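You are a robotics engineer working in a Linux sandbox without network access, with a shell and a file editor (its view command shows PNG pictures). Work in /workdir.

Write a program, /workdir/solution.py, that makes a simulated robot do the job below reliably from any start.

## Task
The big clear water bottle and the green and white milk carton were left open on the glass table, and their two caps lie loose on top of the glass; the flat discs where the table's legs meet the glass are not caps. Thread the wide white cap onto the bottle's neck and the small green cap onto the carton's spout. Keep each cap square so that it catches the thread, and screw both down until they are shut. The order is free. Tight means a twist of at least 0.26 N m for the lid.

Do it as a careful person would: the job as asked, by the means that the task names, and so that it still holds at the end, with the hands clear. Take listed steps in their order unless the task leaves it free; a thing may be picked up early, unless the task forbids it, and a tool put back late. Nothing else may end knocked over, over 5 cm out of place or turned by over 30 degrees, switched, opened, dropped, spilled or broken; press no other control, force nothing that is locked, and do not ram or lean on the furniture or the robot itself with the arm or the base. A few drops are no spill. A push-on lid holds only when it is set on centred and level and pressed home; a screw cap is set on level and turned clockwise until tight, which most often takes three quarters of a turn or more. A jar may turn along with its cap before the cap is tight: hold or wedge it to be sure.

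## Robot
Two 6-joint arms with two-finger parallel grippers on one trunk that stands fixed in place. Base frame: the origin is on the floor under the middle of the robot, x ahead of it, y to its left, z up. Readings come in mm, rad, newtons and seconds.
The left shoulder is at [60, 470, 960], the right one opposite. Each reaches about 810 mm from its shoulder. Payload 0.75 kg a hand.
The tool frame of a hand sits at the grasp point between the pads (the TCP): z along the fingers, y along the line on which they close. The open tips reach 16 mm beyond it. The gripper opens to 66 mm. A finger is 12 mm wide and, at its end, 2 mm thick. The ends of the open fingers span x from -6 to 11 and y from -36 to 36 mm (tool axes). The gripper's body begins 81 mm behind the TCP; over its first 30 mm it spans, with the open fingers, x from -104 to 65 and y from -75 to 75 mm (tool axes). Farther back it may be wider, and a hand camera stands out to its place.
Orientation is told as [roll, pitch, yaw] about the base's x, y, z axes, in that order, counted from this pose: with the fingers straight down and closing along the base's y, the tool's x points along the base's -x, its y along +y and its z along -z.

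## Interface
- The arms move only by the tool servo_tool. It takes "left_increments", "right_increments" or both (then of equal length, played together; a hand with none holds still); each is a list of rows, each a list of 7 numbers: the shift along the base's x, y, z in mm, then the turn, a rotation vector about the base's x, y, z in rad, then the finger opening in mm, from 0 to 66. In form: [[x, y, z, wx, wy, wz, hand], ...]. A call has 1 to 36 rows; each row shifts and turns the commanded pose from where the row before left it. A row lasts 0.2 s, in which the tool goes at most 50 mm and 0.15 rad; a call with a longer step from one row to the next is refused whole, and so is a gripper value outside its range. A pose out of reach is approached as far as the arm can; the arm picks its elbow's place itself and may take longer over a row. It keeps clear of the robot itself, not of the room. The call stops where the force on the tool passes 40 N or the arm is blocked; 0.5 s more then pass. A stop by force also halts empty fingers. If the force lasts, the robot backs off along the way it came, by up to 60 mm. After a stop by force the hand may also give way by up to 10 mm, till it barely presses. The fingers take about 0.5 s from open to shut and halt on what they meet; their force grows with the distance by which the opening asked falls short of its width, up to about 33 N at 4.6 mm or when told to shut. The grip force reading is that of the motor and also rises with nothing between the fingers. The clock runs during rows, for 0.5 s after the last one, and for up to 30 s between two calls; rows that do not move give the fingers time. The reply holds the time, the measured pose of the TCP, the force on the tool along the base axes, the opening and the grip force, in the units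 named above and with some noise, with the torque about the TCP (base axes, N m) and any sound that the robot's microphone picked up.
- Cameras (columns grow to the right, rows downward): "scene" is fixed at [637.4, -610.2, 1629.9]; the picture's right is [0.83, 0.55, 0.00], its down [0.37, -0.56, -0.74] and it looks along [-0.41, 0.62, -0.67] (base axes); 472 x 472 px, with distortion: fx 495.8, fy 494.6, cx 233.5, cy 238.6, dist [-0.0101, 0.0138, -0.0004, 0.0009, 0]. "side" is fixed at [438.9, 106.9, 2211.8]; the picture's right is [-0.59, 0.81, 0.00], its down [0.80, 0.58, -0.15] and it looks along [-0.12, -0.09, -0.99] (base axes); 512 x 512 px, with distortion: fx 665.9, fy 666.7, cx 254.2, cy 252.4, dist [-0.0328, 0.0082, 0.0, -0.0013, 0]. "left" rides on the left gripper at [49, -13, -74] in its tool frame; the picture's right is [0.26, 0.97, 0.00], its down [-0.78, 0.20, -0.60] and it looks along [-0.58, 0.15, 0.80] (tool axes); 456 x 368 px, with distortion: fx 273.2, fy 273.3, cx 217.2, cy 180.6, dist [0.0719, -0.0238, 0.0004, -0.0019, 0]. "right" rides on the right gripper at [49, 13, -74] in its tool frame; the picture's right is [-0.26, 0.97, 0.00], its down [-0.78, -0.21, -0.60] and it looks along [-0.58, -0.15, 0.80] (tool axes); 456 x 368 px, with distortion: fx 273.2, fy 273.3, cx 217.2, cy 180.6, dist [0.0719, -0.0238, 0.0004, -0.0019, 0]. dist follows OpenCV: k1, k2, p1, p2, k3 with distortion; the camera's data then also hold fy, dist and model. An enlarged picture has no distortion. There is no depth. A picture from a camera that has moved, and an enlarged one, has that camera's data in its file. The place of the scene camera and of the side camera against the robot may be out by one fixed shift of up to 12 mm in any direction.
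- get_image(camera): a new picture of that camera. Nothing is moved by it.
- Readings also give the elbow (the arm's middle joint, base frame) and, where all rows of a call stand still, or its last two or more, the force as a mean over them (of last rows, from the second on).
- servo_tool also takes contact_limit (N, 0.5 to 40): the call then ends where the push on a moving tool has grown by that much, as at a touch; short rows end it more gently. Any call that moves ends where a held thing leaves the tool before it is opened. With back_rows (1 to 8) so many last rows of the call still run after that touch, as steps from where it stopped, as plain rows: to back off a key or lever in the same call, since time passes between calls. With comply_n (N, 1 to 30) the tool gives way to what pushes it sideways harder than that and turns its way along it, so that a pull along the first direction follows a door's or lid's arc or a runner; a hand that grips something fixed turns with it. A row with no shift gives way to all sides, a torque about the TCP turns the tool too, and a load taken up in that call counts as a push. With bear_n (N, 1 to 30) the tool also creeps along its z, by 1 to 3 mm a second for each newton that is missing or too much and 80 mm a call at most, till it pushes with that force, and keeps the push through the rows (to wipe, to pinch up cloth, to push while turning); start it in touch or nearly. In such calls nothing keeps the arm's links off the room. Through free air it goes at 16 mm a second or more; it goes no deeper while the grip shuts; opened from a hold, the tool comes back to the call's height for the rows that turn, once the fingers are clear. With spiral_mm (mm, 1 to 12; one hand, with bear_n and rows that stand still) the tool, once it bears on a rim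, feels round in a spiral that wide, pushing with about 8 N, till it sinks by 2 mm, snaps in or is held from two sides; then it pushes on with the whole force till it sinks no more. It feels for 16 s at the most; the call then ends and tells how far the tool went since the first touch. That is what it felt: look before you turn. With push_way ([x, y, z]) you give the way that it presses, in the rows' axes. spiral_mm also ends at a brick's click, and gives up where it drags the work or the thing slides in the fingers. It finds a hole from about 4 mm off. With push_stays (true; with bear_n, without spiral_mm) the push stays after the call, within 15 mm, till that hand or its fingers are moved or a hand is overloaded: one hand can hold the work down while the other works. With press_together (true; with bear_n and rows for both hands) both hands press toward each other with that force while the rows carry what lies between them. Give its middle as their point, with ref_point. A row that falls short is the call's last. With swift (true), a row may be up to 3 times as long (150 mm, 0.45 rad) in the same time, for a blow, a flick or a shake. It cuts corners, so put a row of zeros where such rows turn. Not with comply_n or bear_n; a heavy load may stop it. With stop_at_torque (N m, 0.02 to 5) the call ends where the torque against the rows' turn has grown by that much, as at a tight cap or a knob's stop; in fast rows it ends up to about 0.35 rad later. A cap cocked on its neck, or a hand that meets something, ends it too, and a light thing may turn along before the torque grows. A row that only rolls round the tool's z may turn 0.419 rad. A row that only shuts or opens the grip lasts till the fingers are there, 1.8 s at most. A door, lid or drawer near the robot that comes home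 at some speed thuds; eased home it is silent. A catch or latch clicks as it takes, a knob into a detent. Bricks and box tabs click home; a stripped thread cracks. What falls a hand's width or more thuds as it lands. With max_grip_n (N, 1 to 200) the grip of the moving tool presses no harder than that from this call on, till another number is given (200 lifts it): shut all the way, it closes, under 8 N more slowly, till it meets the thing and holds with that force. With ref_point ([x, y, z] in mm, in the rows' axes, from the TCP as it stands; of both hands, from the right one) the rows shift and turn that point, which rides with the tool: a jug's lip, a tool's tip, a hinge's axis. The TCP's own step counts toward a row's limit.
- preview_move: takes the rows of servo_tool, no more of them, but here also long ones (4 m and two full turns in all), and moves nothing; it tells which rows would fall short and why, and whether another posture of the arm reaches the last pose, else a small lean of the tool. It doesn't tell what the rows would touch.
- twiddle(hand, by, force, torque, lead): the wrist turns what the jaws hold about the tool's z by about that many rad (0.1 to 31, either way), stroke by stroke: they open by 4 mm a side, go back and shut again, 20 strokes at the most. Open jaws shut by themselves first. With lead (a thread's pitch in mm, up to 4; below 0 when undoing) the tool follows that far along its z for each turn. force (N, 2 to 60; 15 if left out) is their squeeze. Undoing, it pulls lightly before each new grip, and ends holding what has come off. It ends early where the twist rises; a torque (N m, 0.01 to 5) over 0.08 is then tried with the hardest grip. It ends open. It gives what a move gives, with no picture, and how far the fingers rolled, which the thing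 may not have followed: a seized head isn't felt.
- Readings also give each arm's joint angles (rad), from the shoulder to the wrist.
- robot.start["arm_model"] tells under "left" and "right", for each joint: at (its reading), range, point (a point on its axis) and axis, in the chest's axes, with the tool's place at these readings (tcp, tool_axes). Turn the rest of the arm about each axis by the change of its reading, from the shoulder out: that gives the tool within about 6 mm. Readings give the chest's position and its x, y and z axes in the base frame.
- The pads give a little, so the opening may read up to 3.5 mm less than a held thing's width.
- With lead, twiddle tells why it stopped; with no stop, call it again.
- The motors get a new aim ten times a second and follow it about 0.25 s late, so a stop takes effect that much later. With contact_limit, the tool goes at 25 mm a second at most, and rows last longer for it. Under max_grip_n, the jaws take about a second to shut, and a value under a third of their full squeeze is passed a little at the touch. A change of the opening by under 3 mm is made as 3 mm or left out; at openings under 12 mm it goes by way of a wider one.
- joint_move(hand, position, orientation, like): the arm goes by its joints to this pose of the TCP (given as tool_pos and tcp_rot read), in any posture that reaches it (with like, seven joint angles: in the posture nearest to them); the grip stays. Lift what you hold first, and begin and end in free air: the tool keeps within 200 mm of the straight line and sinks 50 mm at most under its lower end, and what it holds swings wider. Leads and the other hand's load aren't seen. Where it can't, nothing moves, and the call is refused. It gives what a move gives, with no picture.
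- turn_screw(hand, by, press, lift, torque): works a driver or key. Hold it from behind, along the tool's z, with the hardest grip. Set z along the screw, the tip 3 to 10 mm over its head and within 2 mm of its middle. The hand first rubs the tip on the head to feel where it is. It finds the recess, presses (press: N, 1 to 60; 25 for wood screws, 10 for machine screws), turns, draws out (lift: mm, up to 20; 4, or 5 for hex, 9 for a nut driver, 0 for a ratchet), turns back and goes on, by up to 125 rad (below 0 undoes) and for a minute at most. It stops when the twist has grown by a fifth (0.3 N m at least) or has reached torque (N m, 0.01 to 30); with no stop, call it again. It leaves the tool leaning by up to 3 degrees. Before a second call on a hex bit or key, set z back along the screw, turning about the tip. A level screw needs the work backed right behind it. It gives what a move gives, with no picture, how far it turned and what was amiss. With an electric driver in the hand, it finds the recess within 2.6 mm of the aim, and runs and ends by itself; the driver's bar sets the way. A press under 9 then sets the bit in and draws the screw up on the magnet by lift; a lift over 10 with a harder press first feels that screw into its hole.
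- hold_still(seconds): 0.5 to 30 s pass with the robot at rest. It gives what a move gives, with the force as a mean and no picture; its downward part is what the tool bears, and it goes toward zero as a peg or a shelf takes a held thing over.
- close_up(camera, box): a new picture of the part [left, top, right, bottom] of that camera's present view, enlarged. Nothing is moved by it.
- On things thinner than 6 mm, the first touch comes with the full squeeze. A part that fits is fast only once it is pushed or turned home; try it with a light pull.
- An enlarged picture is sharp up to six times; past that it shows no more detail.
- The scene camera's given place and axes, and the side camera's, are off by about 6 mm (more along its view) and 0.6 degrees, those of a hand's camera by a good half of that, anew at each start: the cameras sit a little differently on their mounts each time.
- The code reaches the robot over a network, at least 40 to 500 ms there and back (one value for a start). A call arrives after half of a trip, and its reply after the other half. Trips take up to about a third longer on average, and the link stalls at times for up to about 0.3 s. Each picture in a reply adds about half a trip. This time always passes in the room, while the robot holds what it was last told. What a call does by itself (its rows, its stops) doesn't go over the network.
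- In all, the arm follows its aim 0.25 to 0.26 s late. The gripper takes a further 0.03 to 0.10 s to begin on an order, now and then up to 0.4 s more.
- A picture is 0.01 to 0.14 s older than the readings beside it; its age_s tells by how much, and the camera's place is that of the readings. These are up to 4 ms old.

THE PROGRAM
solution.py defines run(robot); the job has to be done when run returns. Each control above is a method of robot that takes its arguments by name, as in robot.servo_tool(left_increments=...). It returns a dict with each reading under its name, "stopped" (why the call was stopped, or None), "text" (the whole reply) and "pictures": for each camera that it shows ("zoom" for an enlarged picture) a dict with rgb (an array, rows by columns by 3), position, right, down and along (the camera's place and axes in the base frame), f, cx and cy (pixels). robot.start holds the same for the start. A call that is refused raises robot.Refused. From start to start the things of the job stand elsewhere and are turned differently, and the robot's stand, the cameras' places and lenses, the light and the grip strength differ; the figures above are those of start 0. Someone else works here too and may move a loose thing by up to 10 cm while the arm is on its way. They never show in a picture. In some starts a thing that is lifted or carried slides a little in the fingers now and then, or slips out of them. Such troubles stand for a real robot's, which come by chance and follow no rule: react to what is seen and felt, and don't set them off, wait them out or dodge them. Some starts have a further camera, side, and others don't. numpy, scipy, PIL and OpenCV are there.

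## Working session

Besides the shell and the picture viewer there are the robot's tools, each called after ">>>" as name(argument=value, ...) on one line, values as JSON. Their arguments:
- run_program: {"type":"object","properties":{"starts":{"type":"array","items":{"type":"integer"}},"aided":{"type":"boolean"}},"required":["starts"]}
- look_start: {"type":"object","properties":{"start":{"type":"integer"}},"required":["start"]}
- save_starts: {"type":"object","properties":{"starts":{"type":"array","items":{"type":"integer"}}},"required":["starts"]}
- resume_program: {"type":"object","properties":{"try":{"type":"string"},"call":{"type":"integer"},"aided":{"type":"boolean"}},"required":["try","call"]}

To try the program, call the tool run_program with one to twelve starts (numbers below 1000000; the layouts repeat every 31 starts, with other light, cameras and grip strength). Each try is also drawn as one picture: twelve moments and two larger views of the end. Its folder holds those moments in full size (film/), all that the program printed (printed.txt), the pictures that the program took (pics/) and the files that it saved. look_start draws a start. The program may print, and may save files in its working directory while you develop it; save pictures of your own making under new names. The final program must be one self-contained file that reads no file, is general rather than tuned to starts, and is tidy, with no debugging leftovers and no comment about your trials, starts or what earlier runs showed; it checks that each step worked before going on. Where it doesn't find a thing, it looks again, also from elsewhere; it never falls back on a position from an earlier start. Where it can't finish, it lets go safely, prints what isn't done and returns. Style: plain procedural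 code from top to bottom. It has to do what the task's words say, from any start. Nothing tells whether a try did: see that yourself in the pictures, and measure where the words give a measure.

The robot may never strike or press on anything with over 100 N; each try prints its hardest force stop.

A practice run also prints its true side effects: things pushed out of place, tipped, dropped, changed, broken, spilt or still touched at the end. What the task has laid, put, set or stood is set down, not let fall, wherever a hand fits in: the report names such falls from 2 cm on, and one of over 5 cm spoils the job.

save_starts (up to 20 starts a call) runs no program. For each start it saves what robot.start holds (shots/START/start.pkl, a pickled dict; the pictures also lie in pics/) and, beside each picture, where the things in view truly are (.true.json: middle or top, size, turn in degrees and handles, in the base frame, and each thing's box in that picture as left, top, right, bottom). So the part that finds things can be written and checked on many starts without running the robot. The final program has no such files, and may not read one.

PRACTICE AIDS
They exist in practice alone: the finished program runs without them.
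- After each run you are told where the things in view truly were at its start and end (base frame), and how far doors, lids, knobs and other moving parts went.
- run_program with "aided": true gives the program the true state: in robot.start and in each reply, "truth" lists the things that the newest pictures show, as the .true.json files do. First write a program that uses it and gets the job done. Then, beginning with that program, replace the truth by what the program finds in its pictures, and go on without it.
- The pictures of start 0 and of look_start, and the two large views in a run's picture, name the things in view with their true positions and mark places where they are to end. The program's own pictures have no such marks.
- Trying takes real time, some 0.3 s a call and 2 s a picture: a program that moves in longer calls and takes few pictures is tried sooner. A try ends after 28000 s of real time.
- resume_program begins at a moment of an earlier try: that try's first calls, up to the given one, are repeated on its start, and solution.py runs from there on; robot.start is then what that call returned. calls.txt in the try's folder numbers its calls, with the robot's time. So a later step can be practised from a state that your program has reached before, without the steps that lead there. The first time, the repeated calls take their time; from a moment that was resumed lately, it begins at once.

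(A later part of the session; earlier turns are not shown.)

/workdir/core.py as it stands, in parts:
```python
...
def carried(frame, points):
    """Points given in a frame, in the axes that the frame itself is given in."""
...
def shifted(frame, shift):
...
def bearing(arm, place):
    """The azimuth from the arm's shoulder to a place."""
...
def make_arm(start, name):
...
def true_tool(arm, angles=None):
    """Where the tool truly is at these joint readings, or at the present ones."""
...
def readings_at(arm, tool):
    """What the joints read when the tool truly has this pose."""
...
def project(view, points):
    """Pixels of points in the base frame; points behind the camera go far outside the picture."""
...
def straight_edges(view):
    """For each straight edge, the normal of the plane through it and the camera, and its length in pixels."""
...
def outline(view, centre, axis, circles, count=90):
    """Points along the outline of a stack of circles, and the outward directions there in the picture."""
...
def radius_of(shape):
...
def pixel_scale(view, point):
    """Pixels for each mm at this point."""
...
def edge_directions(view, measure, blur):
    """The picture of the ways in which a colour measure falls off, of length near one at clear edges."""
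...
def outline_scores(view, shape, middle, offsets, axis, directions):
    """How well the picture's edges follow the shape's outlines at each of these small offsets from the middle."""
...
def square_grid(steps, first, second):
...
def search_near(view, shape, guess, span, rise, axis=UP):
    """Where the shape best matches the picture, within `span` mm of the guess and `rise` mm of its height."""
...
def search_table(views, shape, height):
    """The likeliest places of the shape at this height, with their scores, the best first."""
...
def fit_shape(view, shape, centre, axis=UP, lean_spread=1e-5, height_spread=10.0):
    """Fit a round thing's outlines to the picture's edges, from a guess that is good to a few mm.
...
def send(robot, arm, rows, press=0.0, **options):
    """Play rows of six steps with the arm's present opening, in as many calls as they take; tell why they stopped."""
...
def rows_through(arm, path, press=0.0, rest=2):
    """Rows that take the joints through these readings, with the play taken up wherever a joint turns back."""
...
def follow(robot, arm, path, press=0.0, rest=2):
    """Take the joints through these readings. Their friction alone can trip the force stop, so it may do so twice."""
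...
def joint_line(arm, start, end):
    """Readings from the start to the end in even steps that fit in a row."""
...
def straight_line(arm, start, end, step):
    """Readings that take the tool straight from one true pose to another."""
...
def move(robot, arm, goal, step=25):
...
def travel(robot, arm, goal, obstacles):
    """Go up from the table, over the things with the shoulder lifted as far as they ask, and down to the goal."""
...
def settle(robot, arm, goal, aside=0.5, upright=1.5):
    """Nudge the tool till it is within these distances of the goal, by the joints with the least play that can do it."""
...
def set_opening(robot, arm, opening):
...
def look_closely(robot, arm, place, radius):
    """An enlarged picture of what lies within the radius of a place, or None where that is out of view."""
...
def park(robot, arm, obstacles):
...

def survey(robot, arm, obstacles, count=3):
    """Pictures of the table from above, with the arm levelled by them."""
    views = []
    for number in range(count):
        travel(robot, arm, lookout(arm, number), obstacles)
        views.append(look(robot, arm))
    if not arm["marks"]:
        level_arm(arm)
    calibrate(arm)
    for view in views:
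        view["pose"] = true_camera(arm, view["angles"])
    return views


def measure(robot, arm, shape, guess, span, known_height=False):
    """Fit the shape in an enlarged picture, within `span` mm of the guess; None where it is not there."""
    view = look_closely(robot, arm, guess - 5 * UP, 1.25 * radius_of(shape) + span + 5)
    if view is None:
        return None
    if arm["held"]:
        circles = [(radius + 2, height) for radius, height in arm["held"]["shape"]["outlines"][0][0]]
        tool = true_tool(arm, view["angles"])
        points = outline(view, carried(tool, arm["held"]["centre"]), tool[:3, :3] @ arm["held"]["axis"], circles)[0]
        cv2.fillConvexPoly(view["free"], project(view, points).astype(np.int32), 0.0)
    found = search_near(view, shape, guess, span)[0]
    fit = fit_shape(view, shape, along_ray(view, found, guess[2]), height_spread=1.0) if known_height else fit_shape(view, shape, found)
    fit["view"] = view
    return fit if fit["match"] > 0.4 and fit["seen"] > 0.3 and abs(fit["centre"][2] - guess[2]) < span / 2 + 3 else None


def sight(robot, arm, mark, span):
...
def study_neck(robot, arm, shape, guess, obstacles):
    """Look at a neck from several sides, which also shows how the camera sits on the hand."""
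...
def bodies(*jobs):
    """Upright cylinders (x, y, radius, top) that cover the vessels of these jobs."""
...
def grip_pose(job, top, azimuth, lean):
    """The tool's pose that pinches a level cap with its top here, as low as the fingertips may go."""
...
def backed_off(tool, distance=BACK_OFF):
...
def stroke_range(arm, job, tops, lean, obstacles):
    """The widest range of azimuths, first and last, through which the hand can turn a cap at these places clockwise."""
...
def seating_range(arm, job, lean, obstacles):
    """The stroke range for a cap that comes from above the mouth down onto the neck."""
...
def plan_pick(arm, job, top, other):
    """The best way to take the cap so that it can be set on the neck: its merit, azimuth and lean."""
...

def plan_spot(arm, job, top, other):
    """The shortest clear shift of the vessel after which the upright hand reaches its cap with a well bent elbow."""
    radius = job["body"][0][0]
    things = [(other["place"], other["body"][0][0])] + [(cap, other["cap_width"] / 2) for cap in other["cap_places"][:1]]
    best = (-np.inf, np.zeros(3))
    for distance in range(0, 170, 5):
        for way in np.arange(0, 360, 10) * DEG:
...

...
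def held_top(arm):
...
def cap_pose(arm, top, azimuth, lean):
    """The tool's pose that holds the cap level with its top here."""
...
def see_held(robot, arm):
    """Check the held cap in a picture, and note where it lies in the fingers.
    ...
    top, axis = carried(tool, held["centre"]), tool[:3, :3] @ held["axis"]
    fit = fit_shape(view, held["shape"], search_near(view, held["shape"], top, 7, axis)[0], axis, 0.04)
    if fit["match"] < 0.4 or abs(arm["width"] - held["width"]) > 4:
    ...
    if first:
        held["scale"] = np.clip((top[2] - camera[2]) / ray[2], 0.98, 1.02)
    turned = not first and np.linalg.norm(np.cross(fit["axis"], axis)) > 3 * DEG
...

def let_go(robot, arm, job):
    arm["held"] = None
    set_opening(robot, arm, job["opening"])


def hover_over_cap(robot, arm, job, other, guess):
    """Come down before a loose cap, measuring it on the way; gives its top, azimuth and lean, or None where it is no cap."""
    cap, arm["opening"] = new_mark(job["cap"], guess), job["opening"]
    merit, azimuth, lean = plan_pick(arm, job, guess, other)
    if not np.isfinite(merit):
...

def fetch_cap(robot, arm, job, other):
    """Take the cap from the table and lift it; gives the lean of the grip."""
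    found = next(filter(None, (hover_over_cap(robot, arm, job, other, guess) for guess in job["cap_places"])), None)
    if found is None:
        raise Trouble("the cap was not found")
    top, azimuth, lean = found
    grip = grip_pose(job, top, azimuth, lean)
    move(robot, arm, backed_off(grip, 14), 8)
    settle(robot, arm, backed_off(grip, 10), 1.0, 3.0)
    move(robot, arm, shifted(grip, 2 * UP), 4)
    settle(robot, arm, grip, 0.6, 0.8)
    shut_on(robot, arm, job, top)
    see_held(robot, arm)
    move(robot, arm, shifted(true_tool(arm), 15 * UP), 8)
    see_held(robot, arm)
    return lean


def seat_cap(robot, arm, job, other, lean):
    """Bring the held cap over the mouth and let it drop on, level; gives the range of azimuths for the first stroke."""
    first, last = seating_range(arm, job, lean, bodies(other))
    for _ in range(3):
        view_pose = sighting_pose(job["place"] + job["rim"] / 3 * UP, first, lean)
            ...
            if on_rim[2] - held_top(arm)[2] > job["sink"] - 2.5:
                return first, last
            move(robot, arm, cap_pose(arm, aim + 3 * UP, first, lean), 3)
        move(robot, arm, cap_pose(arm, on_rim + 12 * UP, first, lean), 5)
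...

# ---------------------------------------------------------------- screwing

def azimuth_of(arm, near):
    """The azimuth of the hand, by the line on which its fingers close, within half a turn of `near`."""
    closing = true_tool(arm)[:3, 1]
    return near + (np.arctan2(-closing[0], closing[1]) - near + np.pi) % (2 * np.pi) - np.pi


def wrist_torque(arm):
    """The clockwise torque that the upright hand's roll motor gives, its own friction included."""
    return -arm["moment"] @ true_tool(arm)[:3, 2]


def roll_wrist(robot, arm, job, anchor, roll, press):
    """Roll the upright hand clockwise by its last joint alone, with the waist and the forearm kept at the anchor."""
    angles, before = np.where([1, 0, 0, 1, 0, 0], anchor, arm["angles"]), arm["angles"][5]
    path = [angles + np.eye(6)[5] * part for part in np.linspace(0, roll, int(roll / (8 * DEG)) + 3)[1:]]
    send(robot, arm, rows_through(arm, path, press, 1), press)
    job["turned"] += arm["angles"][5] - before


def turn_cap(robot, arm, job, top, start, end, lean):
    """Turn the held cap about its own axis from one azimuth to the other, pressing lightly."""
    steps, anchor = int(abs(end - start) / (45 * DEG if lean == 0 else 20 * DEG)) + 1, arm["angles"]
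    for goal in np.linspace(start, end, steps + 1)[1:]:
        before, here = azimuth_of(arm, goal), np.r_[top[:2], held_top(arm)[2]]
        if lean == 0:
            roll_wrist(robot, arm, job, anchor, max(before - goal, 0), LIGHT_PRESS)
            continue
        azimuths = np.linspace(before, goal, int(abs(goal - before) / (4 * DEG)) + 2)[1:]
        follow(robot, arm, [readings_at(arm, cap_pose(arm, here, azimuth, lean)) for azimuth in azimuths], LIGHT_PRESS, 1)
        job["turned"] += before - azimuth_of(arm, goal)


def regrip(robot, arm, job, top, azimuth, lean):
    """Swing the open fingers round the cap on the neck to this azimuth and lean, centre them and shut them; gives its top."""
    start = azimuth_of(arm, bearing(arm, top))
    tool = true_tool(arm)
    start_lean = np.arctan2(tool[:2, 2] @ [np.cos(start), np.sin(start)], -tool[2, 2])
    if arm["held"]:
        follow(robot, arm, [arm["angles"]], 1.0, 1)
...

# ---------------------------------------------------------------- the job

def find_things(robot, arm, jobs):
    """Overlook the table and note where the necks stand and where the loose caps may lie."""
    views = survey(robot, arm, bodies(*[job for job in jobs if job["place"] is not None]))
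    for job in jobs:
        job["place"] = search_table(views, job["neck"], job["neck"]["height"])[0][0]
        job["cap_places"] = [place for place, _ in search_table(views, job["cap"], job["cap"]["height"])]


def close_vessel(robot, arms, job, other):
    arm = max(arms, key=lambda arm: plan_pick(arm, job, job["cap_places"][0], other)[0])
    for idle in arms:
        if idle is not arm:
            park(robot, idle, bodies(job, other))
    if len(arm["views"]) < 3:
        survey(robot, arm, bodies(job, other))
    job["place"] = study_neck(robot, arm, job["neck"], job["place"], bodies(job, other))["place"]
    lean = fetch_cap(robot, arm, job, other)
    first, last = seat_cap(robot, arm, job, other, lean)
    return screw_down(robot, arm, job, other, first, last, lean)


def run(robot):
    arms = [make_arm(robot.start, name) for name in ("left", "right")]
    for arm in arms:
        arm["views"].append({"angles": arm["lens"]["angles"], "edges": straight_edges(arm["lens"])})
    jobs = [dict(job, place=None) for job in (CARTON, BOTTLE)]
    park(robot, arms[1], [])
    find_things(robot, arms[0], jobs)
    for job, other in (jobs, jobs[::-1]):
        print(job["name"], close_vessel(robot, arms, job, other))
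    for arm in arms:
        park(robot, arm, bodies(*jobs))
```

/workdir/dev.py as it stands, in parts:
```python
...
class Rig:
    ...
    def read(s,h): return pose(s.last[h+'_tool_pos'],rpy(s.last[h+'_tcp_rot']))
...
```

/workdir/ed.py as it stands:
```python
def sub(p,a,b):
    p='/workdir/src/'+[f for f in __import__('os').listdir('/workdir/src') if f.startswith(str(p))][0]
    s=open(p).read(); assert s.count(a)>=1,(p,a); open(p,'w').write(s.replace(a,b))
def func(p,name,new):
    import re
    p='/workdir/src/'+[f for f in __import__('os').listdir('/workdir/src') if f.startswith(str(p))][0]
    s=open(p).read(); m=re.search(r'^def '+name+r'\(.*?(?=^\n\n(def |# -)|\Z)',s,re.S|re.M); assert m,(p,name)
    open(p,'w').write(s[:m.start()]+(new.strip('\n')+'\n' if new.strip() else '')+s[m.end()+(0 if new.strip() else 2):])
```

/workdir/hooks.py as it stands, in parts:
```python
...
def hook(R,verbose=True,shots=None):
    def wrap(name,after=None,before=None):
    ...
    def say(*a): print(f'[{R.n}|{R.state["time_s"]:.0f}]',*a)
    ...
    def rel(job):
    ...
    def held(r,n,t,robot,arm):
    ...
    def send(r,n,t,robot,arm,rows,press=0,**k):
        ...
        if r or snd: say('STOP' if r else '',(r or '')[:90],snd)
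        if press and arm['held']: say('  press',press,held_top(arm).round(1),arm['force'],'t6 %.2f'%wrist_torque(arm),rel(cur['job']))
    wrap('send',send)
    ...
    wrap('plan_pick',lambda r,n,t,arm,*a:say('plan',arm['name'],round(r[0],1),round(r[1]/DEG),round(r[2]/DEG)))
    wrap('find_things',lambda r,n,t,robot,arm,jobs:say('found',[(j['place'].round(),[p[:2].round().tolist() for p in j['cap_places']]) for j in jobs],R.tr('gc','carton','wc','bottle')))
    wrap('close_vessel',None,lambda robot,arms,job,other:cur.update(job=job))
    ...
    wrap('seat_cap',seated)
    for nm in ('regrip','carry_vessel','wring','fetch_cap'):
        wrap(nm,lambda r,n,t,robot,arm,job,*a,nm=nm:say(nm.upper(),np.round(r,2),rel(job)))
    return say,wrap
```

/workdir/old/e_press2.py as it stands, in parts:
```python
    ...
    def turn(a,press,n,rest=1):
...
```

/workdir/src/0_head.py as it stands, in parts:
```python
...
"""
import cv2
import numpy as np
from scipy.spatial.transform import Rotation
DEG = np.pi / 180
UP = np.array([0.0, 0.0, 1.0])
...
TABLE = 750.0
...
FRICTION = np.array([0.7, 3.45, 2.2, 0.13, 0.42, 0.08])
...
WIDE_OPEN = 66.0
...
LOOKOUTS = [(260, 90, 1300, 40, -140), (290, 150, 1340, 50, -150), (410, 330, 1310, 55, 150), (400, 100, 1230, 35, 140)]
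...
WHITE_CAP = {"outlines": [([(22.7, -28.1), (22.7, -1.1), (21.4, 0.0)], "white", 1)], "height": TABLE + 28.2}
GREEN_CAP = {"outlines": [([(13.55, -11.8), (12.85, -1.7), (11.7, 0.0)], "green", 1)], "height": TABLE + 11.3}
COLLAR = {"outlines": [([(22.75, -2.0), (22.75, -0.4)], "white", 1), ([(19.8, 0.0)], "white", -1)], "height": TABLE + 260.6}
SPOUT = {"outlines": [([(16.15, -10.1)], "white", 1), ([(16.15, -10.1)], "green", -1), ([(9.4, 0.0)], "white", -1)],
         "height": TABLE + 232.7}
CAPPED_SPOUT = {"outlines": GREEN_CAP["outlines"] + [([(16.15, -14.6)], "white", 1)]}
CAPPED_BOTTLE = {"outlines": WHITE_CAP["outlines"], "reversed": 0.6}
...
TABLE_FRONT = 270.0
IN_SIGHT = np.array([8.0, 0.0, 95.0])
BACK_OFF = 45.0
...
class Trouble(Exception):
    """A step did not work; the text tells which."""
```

```bash
cd /workdir && python - <<'E'
from ed import *
s=open('src/0_head.py').read()
a=s.index('CAPPED_SPOUT'); b=s.index('IN_SIGHT')
s=s[:a]+'''CAPPED_SPOUT = {"outlines": GREEN_CAP["outlines"] + [([(16.15, -14.6)], "white", 1)], "height": TABLE + 237.0}
CAPPED_BOTTLE = {"outlines": WHITE_CAP["outlines"] + [([(22.75, -34.0), (22.7, -1.1), (21.4, 0.0)], "white", 1)],
                 "height": TABLE + 292.5, "reversed": 0.6}

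# body: cylinders (radius, top) that cover the vessel. rim: the mouth's height over the neck's mark.
# sink: how far the cap drops over the mouth before it is turned. pinch: where along the tool's z the cap is held.
# tip_gap: how far the fingertips stay above the cap's foot; rise: how much higher they take it on the neck.
# shut_twist: the twist (N m) at which the cap is at the end of its thread.
CARTON = {"name": "the green cap on the carton", "cap": GREEN_CAP, "neck": SPOUT, "capped": CAPPED_SPOUT,
          "cap_height": 11.8, "cap_width": 26.0, "body": [(49, 978), (16, 992)], "rim": 0.0, "sink": 5.5,
          "opening": 45.0, "pinch": 11.0, "tip_gap": 1.5, "rise": 2.5, "shut_twist": 0.33}
BOTTLE = {"name": "the white cap on the bottle", "cap": WHITE_CAP, "neck": COLLAR, "capped": CAPPED_BOTTLE,
          "cap_height": 28.5, "cap_width": 45.0, "body": [(75, 955), (58, 975), (42, 995), (24, 1046)], "rim": 28.0, "sink": 23.0,
          "opening": WIDE_OPEN, "pinch": 3.0, "tip_gap": 4.0, "rise": 0.0, "shut_twist": 0.54}

# Offsets at which a cap is tried on the mouth.
FEELERS = [(0, 0)] + [(1.5 * np.cos(way), 1.5 * np.sin(way)) for way in np.array([0, 180, 60, 240, 120, 300]) * DEG]
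THREAD, FREE_RUN, CAUGHT = 270 * DEG, 225 * DEG, 70 * DEG
LIGHT_PRESS, HARD_PRESS, HARDEST_PRESS = 6.0, 20.0, 26.0
TIGHT = 0.26
EASY_ELBOW = 0.78
TABLE_FRONT = 270.0
CARRY_LIFT = 15.0
'''+s[b:]
open('src/0_head.py','w').write(s)

func(5,'measure','''
def measure(robot, arm, shape, guess, span, known_height=False):
    """Fit the shape in an enlarged picture, within `span` mm of the guess; None where it is not there."""
    view = look_closely(robot, arm, guess - 5 * UP, 1.25 * radius_of(shape) + span + 5)
    if view is None:
        return None
    if arm["held"]:
        circles = [(radius + 2, height) for radius, height in arm["held"]["shape"]["outlines"][0][0]]
        tool = true_tool(arm, view["angles"])
        points = outline(view, carried(tool, arm["held"]["centre"]), tool[:3, :3] @ arm["held"]["axis"], circles)[0]
        cv2.fillConvexPoly(view["free"], project(view, points).astype(np.int32), 0.0)
    rise = 3.0 if known_height else span / 2 + 2
    fit = fit_shape(view, shape, search_near(view, shape, guess, span, rise), height_spread=1.5 if known_height else 10.0)
    fit["view"] = view
    return fit if fit["match"] > 0.4 and fit["seen"] > 0.3 and abs(fit["centre"][2] - guess[2]) < rise + 2 else None
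''')
sub(6,'''def plan_spot(arm, job, top, other):''','''def plan_carry(arm, job, start, end, other):
    """The azimuth and the least lean with which the hand can carry the vessel by its cap from one place to the other."""
    tops = [top + height * UP for top in (start, (start + end) / 2, end) for height in (0, CARRY_LIFT + 15)]
    for lean in np.arange(0, 55, 5) * DEG:
        first, last = stroke_range(arm, job, tops, lean, bodies(other))
        if first - last >= 50 * DEG:
            return (first + last) / 2, lean
    raise Trouble("there is no way to carry the vessel")


def plan_spot(arm, job, top, other):''')
sub(7,'''search_near(view, held["shape"], top, 7, axis)[0], axis, 0.04)''','''search_near(view, held["shape"], top, 7, 7, axis), axis, 0.04)''')
sub(7,'''np.clip((top[2] - camera[2]) / ray[2], 0.98, 1.02)''','''1 + np.clip((top[2] - fit["centre"][2]) * ray[2] / (ray[2] ** 2 + 70 ** 2), -0.02, 0.02)''')
func(7,'shut_on','''
def close_in(robot, arm, job, top, grip):
    """Come down the last stretch to the grip's pose, and shut the fingers on the level cap whose top is here."""
    move(robot, arm, backed_off(grip, 14), 8)
    settle(robot, arm, backed_off(grip, 10), 1.5, 3.0)
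    move(robot, arm, shifted(grip, 2 * UP), 4)
    settle(robot, arm, grip, 0.7, 0.9)
    set_opening(robot, arm, 0.0)
    if abs(arm["width"] - job["cap_width"]) > 4:
        raise Trouble("the fingers did not shut on the cap")
    tool = np.linalg.inv(true_tool(arm))
    arm["held"] = {"shape": job["cap"], "width": job["cap_width"], "centre": carried(tool, top) * [1, 0, 1], "axis": tool[:3, :3] @ UP}
''')
func(7,'let_go','''
def let_go(robot, arm, job):
    """Ease off, open the fingers and draw them back till they are clear of the cap."""
    if arm["press"] > 1:
        follow(robot, arm, [arm["angles"]], 1.0, 1)
    arm["held"] = None
    set_opening(robot, arm, job["opening"])
    move(robot, arm, backed_off(true_tool(arm), job["cap_height"] + 12), 10)
''')
func(7,'fetch_cap','''
def fetch_cap(robot, arm, job, other):
    """Take the cap from the table and lift it."""
    found = next(filter(None, (hover_over_cap(robot, arm, job, other, guess) for guess in job["cap_places"])), None)
    if found is None:
        raise Trouble("the cap was not found")
    top, azimuth, job["lean"] = found
    job["pick"] = grip_pose(job, top, azimuth, job["lean"])
    close_in(robot, arm, job, top, job["pick"])
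    see_held(robot, arm)
    move(robot, arm, shifted(true_tool(arm), 15 * UP), 8)
    see_held(robot, arm)


def put_back(robot, arm, job, other):
    """Set the held cap down where it was taken from."""
    travel(robot, arm, backed_off(job["pick"]), bodies(job, other))
    move(robot, arm, shifted(job["pick"], 2 * UP), 5)
    let_go(robot, arm, job)
''')
sub(7,'''def seat_cap(robot, arm, job, other, lean):
    """Bring the held cap over the mouth and let it drop on, level; gives the range of azimuths for the first stroke."""
    first, last = seating_range(arm, job, lean, bodies(other))
''','''def seat_cap(robot, arm, job, other):
    """Bring the held cap over the mouth and let it drop on, level. From then on the job's place is the cap's top."""
    lean = job["lean"]
    first, last = seating_range(arm, job, lean, bodies(other))
    if first == last:
        put_back(robot, arm, job, other)
        raise Trouble("the neck cannot be reached with this grip")
''')
sub(7,'''                return first, last
''','''                job.update(seated=True, place=held_top(arm), home=held_top(arm), cap_places=[], stroke=(first, last))
                return
''')
open('src/8_screw.py','w').write('''

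# ---------------------------------------------------------------- screwing

def azimuth_of(arm, near):
    """The azimuth of the hand, by the line on which its fingers close, within half a turn of `near`."""
    closing = true_tool(arm)[:3, 1]
    return near + (np.arctan2(-closing[0], closing[1]) - near + np.pi) % (2 * np.pi) - np.pi


def twist_of(arm):
    """The least clockwise twist that the upright hand gives: its roll motor's torque less that joint's friction."""
    return -arm["moment"] @ true_tool(arm)[:3, 2] - FRICTION[5]


def find_seated_cap(robot, arm, job):
    """Measure the cap on the neck from the open hand, if need be from farther back, and note its place."""
    for span in (15, 30):
        fit = measure(robot, arm, job["capped"], job["place"], span, known_height=True)
        if fit is not None:
            job["place"] = fit["centre"]
            return
        move(robot, arm, backed_off(true_tool(arm), 20))
    raise Trouble("the cap is not seen on the neck")


def regrip(robot, arm, job, other, azimuth, lean):
    """Take the cap on the neck anew, well centred, with the hand at this azimuth and lean."""
    if arm["held"]:
        let_go(robot, arm, job)
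    for _ in range(3):
        expected = job["place"]
        hover = backed_off(grip_pose(job, expected + job["rise"] * UP, azimuth, lean), job["cap_height"] + 12)
        travel(robot, arm, hover, bodies(job, other))
        find_seated_cap(robot, arm, job)
        if np.linalg.norm(job["place"] - expected) < 7:
            break
    close_in(robot, arm, job, job["place"], grip_pose(job, job["place"] + job["rise"] * UP, azimuth, lean))


def roll_wrist(robot, arm, job, anchor, roll, press):
    """Roll the upright hand clockwise by its last joint alone, with the waist and the forearm kept at the anchor."""
    angles, before = np.where([1, 0, 0, 1, 0, 0], anchor, arm["angles"]), arm["angles"][5]
    path = [angles + np.eye(6)[5] * part for part in np.linspace(0, roll, int(roll / (8 * DEG)) + 3)[1:]]
    send(robot, arm, rows_through(arm, path, press, 1), press)
    job["turned"] += arm["angles"][5] - before
    if arm["width"] < job["cap_width"] - 5:
        raise Trouble("the fingers slipped off the cap")


def turn_cap(robot, arm, job, start, end, lean):
    """Turn the held cap about its own axis from one azimuth to the other, pressing lightly."""
    steps, anchor = int(abs(end - start) / (45 * DEG if lean == 0 else 20 * DEG)) + 1, arm["angles"]
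    for goal in np.linspace(start, end, steps + 1)[1:]:
        before, here = azimuth_of(arm, goal), np.r_[job["place"][:2], held_top(arm)[2]]
        if lean == 0:
            roll_wrist(robot, arm, job, anchor, max(before - goal, 0), LIGHT_PRESS)
        else:
            azimuths = np.linspace(before, goal, int(abs(goal - before) / (4 * DEG)) + 2)[1:]
            follow(robot, arm, [readings_at(arm, cap_pose(arm, here, azimuth, lean)) for azimuth in azimuths], LIGHT_PRESS, 1)
            job["turned"] += before - azimuth_of(arm, goal)
    job["place"] = held_top(arm)


def start_thread(robot, arm, job, other, least):
    """Turn the seated cap, stroke by stroke, till it has made at least this turn."""
    first, last = job["stroke"]
    while job["turned"] < least:
        if job["turned"] or not arm["held"]:
            regrip(robot, arm, job, other, first, job["lean"])
        turn_cap(robot, arm, job, first, max(last, first - max(FREE_RUN - job["turned"], CAUGHT)), job["lean"])


def hangs_on(robot, arm, job):
    """Whether the neck's white ring has come up with the lifted cap."""
    top, (radius, depth) = held_top(arm), job["capped"]["outlines"][-1][0][0]
    view = look_closely(robot, arm, top + (depth - CARRY_LIFT / 2) * UP, 2 * radius + CARRY_LIFT)
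    directions = {"white": edge_directions(view, "white", max(0.4 * pixel_scale(view, top), 0.8))}
    drops = np.arange(-2, top[2] - job["place"][2] + 3, 0.5)
    ring = {"outlines": [([(radius, depth)], "white", 1)]}
    scores = [outline_scores(view, ring, top - drop * UP, square_grid(np.arange(-3, 3.1, 0.5), *np.eye(3)[:2]), UP, directions).max()
              for drop in drops]
    return drops[np.argmax(scores)] < drops[-1] / 2


def set_down(robot, arm, job):
    """Lower the vessel that hangs on the held cap straight down onto the glass."""
    for height, press in ((4.0, 0.0), (0.0, 3.0)):
        drop = held_top(arm)[2] - job["place"][2] - height
        if drop > 0:
            follow(robot, arm, straight_line(arm, true_tool(arm), shifted(true_tool(arm), -drop * UP), 3), press)
    job["place"] = held_top(arm)


def carry_vessel(robot, arm, job, other, goal):
    """Lift the vessel by its cap just off the glass and set it down at the goal; False where the cap came up alone."""
    azimuth, lean = plan_carry(arm, job, job["place"], np.r_[goal[:2], job["place"][2]], other)
    regrip(robot, arm, job, other, azimuth, lean)
    move(robot, arm, shifted(true_tool(arm), CARRY_LIFT * UP), 5)
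    caught = hangs_on(robot, arm, job)
    if caught:
        above = cap_pose(arm, np.r_[goal[:2], job["place"][2] + CARRY_LIFT], azimuth, lean)
        move(robot, arm, above, 10)
        settle(robot, arm, above, 4.0, 6.0)
    set_down(robot, arm, job)
    return caught


def turn_back(robot, arm, job):
    """Lift the vessel by its tight cap and undo the turn that it has made along with it."""
    move(robot, arm, shifted(true_tool(arm), 10 * UP), 4)
    before = arm["angles"]
    follow(robot, arm, joint_line(arm, before, before - np.eye(6)[5] * (job["turned"] - THREAD)))
    job["turned"] += arm["angles"][5] - before[5]
    set_down(robot, arm, job)


def wring(robot, arm, job):
    """Press the vessel hard onto the glass and roll the upright hand till the cap is shut or the vessel has turned far along."""
    anchor = arm["angles"]
    for _ in range(30):
        if held_top(arm)[2] > job["place"][2] + 3:
            move(robot, arm, shifted(true_tool(arm), (job["place"][2] - held_top(arm)[2]) * UP), 3)
        press = np.interp(job["turned"] - THREAD, [15 * DEG, 55 * DEG], [HARD_PRESS, HARDEST_PRESS])
        roll = np.clip(THREAD - job["turned"], 7 * DEG, 20 * DEG) if arm["press"] >= HARD_PRESS else 0.0
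        roll_wrist(robot, arm, job, anchor, roll, min(arm["press"] + HARD_PRESS / 2, press))
        job["twist"] = max(job["twist"], twist_of(arm) if roll else 0.0)
        if job["twist"] >= job["shut_twist"] or job["turned"] > THREAD + 85 * DEG:
            break
    job["place"] = np.r_[held_top(arm)[:2], min(held_top(arm)[2] + 0.5, job["place"][2])]


def bring_within_reach(robot, arm, job, other):
    """Where the upright hand does not reach the cap well, carry the vessel nearer as soon as its thread has caught."""
    for least in (CAUGHT, 2 * CAUGHT, 3 * CAUGHT):
        start_thread(robot, arm, job, other, least)
        shift = plan_spot(arm, job, job["place"], other)
        if not shift.any() or carry_vessel(robot, arm, job, other, job["place"] + shift):
            return
    raise Trouble("the cap does not catch the thread")


def tighten(robot, arm, job, other):
    """Run the cap down with the upright hand and wring it shut."""
    if job["turned"] < FREE_RUN - 15 * DEG:
        first = stroke_range(arm, job, [job["place"]], 0.0, bodies(other))[0]
        regrip(robot, arm, job, other, first, 0.0)
        turn_cap(robot, arm, job, first, first - FREE_RUN + job["turned"], 0.0)
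    for _ in range(3):
        regrip(robot, arm, job, other, bearing(arm, job["place"]) + 40 * DEG, 0.0)
        wring(robot, arm, job)
        if job["turned"] > THREAD + 10 * DEG:
            turn_back(robot, arm, job)
        if job["twist"] >= job["shut_twist"]:
            return


def leave_at_home(robot, arm, job, other):
    """Let go of the shut vessel, and see to it that it stands where it stood."""
    for _ in range(3):
        if arm["held"]:
            let_go(robot, arm, job)
            find_seated_cap(robot, arm, job)
        if np.linalg.norm((job["place"] - job["home"])[:2]) < 25:
            return
        carry_vessel(robot, arm, job, other, job["home"])
    raise Trouble("the vessel is not back in its place")
''')
open('src/9_run.py','w').write('''

# ---------------------------------------------------------------- the job

def find_things(robot, arms, jobs, lookouts):
    """Overlook the table with the left hand, and note where the vessels stand and where the loose caps may lie."""
    known = bodies(*[job for job in jobs if job["place"] is not None])
    park(robot, arms[1], known)
    views = survey(robot, arms[0], known, lookouts)
    for job in jobs:
        shape = job["capped"] if job["seated"] else job["neck"]
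        job["place"] = search_table(views, shape, shape["height"])[0][0]
        if not job["seated"]:
            job["cap_places"] = [place for place, _ in search_table(views, job["cap"], job["cap"]["height"])]


def close_vessel(robot, arms, job, other):
    """Do what is still to be done to shut this vessel."""
    if not job["seated"] and not any(arm["held"] for arm in arms):
        job["arm"] = max(arms, key=lambda arm: plan_pick(arm, job, job["cap_places"][0], other)[0])
    arm = job["arm"]
    park(robot, arms[arm is arms[0]], bodies(job, other))
    if len(arm["views"]) < 3:
        survey(robot, arm, bodies(job, other), 3)
    if not job["seated"]:
        job["place"] = study_neck(robot, arm, job["neck"], job["place"], bodies(job, other))["place"]
        if not arm["held"]:
            fetch_cap(robot, arm, job, other)
        seat_cap(robot, arm, job, other)
    if job["twist"] < job["shut_twist"]:
        bring_within_reach(robot, arm, job, other)
        tighten(robot, arm, job, other)
    leave_at_home(robot, arm, job, other)


def free_hand(robot, job, other, keep_cap):
    """After a failed step: set down what the hand has lifted, let go and draw back; it may keep a loose cap."""
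    arm = job["arm"]
    holds = arm["held"] and abs(arm["width"] - job["cap_width"]) < 4
    if holds and not job["seated"]:
        move(robot, arm, shifted(true_tool(arm), (job["sink"] + 12) * UP), 5)
        if not keep_cap:
            put_back(robot, arm, job, other)
        return
    if holds:
        set_down(robot, arm, job)
    let_go(robot, arm, job)


def run(robot):
    arms = [make_arm(robot.start, name) for name in ("left", "right")]
    for arm in arms:
        arm["views"].append({"angles": arm["lens"]["angles"], "edges": straight_edges(arm["lens"])})
    jobs = [dict(job, place=None, arm=arms[0], seated=False, turned=0.0, twist=0.0, done=False) for job in (CARTON, BOTTLE)]
    lookouts = 3
    for job, other in (jobs, jobs[::-1]):
        for attempt in range(1, ATTEMPTS + 1):
            try:
                if lookouts:
                    find_things(robot, arms, jobs, lookouts)
                lookouts = 0
                close_vessel(robot, arms, job, other)
                job["done"] = True
                break
            except (Trouble, robot.Refused) as trouble:
                print(f"Attempt {attempt} at {job['name']} failed: {trouble}")
                lookouts = len(LOOKOUTS)
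                with suppress(Trouble, robot.Refused):
                    free_hand(robot, job, other, keep_cap=attempt < ATTEMPTS)
    for arm in arms:
        with suppress(Trouble, robot.Refused):
            park(robot, arm, bodies(*[job for job in jobs if job["place"] is not None]))
    for job in jobs:
        if job["done"] and job["twist"] >= TIGHT:
            print(f"Done: {job['name']} is shut, with a twist of {job['twist']:.2f} N m.")
        elif job["twist"] >= TIGHT:
            print(f"Not done: {job['name']} is tight, but the vessel may be out of place.")
        else:
            print(f"Not done: {job['name']} is {'not tight' if job['seated'] else 'not set on'}.")
''')
sub(0,'import cv2\n','from contextlib import suppress\n\nimport cv2\n')
sub(0,'CARRY_LIFT = 15.0\n','CARRY_LIFT = 15.0\nATTEMPTS = 4\n')
sub(5,'def survey(robot, arm, obstacles, count=3):','def survey(robot, arm, obstacles, count):')
s=open('hooks.py').read()
s=s.replace("'t6 %.2f'%wrist_torque(arm)","'tw %.2f'%twist_of(arm)")
s=s.replace("lambda r,n,t,robot,arm,jobs:say('found'","lambda r,n,t,robot,arm,jobs,*a:say('found'")
s=s.replace("""    for nm in ('regrip','carry_vessel','wring','fetch_cap'):
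        wrap(nm,lambda r,n,t,robot,arm,job,*a,nm=nm:say(nm.upper(),np.round(r,2),rel(job)))""","""    for nm in ('regrip','carry_vessel','wring','fetch_cap','hangs_on','turn_back','let_go','turn_cap'):
        wrap(nm,lambda r,n,t,robot,arm,job,*a,nm=nm:say(nm.upper(),'' if r is None else r,job['place'].round(1),'tw %.2f'%job['twist'],rel(job)))
    wrap('plan_carry',lambda r,n,t,*a:say('plan_carry',np.round(np.array(r)/DEG)))""")
s=s.replace("if press and arm['held']:","if press>=10 and arm['held']:")
open('hooks.py','w').write(s)
E
./build.sh; cp dev_solution.py solution.py; python -c "import core"; python -m pyflakes core.py 2>&1 | head
```

```text
python3.13: No module named pyflakes
```

>>> run_program(starts=[0], aided=true)

```text
start 0: the program ran to its end; ended at 528 s after 357 calls; force stops 0; side effects: none; picture: runs/035_start0/film.png
truly, at the start (base frame, mm): big water bottle middle [430.0, 0.0, 894.0], turned -90.0 degrees; milk carton middle [476.0, 197.0, 866.0], turned 40.0 degrees; lid middle [290.0, 100.0, 755.0], turned -90.0 degrees
truly, at the end (base frame, mm): big water bottle middle [429.0, -2.0, 894.0], turned -101.0 degrees; milk carton middle [476.0, 194.0, 866.0], turned 40.0 degrees; lid middle [476.0, 194.0, 981.0], turned -25.0 degrees
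ned 274 wc[359, -85, 1027] y-47 t0 bottle[359, -85, 894] y-98 t0
[288|417] WRING  [ 359.   -86.5 1040.6] tw 0.60 rel 270 turned 280 wc[359, -85, 1027] y-47 t0 bottle[359, -85, 894] y-98 t0
[291|421] LET_GO  [ 359.   -86.5 1040.6] tw 0.60 rel 269 turned 280 wc[360, -85, 1027] y-47 t0 bottle[360, -85, 894] y-99 t0
[292|421] measure 1042 ok [ 358.5  -86.6 1040.3] [-0.5 -0.1 -0.3] m0.81 s1.00
[292|421] plan_carry [52. 30.]
[294|425] measure 1042 ok [ 358.3  -86.5 1041.4] [-0.1  0.1  1.1] m0.69 s1.00
[302|435] REGRIP  [ 358.3  -86.5 1041.4] tw 0.60 rel 269 turned 280 wc[359, -85, 1028] y-47 t0 bottle[360, -85, 894] y-99 t0
[304|437] HANGS_ON True [ 358.3  -86.5 1041.4] tw 0.60 rel 269 turned 280 wc[356, -87, 1032] y-47 t1 bottle[355, -89, 899] y-99 t1
[311|447] CARRY_VESSEL True [ 428.1   -1.9 1046.5] tw 0.60 rel 269 turned 280 wc[429, 1, 1032] y-49 t9 bottle[416, -15, 901] y-101 t9
[314|452] LET_GO  [ 428.1   -1.9 1046.5] tw 0.60 rel 269 turned 280 wc[402, -30, 1027] y-49 t0 bottle[402, -30, 894] y-101 t0
[315|452] measure 1042 NO [ 416.7    0.4 1045.3] [-11.3   2.2  -1.1] m0.23 s0.93
[317|453] measure 1042 NO [ 432.1   31.  1042.7] [ 4.  32.8 -3.8] m0.26 s1.00
Attempt 1 at the white cap on the bottle failed: the cap is not seen on the neck
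[320|458] LET_GO  [ 428.1   -1.9 1046.5] tw 0.60 rel 269 turned 280 wc[402, -30, 1027] y-49 t0 bottle[402, -30, 894] y-101 t0
[330|483] found [(array([468., 182., 987.]), []), (array([ 394.,  -38., 1042.]), [])] gc[476, 194, 981] y-25 t0 carton[476, 194, 866] y40 t0 wc[402, -30, 1027] y-49 t0 bottle[402, -30, 894] y-101 t0
[331|492] plan_carry [52. 30.]
[333|497] measure 1042 ok [ 400.6  -32.1 1041.5] [ 6.6  5.9 -1. ] m0.65 s1.00
[335|499] measure 1042 ok [ 400.5  -32.1 1041.6] [-0.1  0.   0.1] m0.68 s1.00
[341|506] REGRIP  [ 400.5  -32.1 1041.6] tw 0.60 rel 269 turned 280 wc[402, -30, 1028] y-49 t0 bottle[402, -30, 894] y-101 t0
[343|508] HANGS_ON True [ 400.5  -32.1 1041.6] tw 0.60 rel 269 turned 280 wc[402, -31, 1038] y-49 t0 bottle[401, -32, 904] y-101 t0
[352|519] CARRY_VESSEL True [ 431.1   -1.5 1042.3] tw 0.60 rel 270 turned 280 wc[432, 1, 1028] y-50 t1 bottle[430, -1, 895] y-101 t1
[355|524] LET_GO  [ 431.1   -1.5 1042.3] tw 0.60 rel 269 turned 280 wc[429, -2, 1027] y-49 t0 bottle[429, -2, 894] y-101 t0
[356|524] measure 1042 ok [ 427.5   -4.  1041.6] [-3.6 -2.4 -0.8] m0.66 s1.00
Done: the green cap on the carton is shut, with a twist of 0.41 N m.
Done: the white cap on the bottle is shut, with a twist of 0.60 N m.
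```

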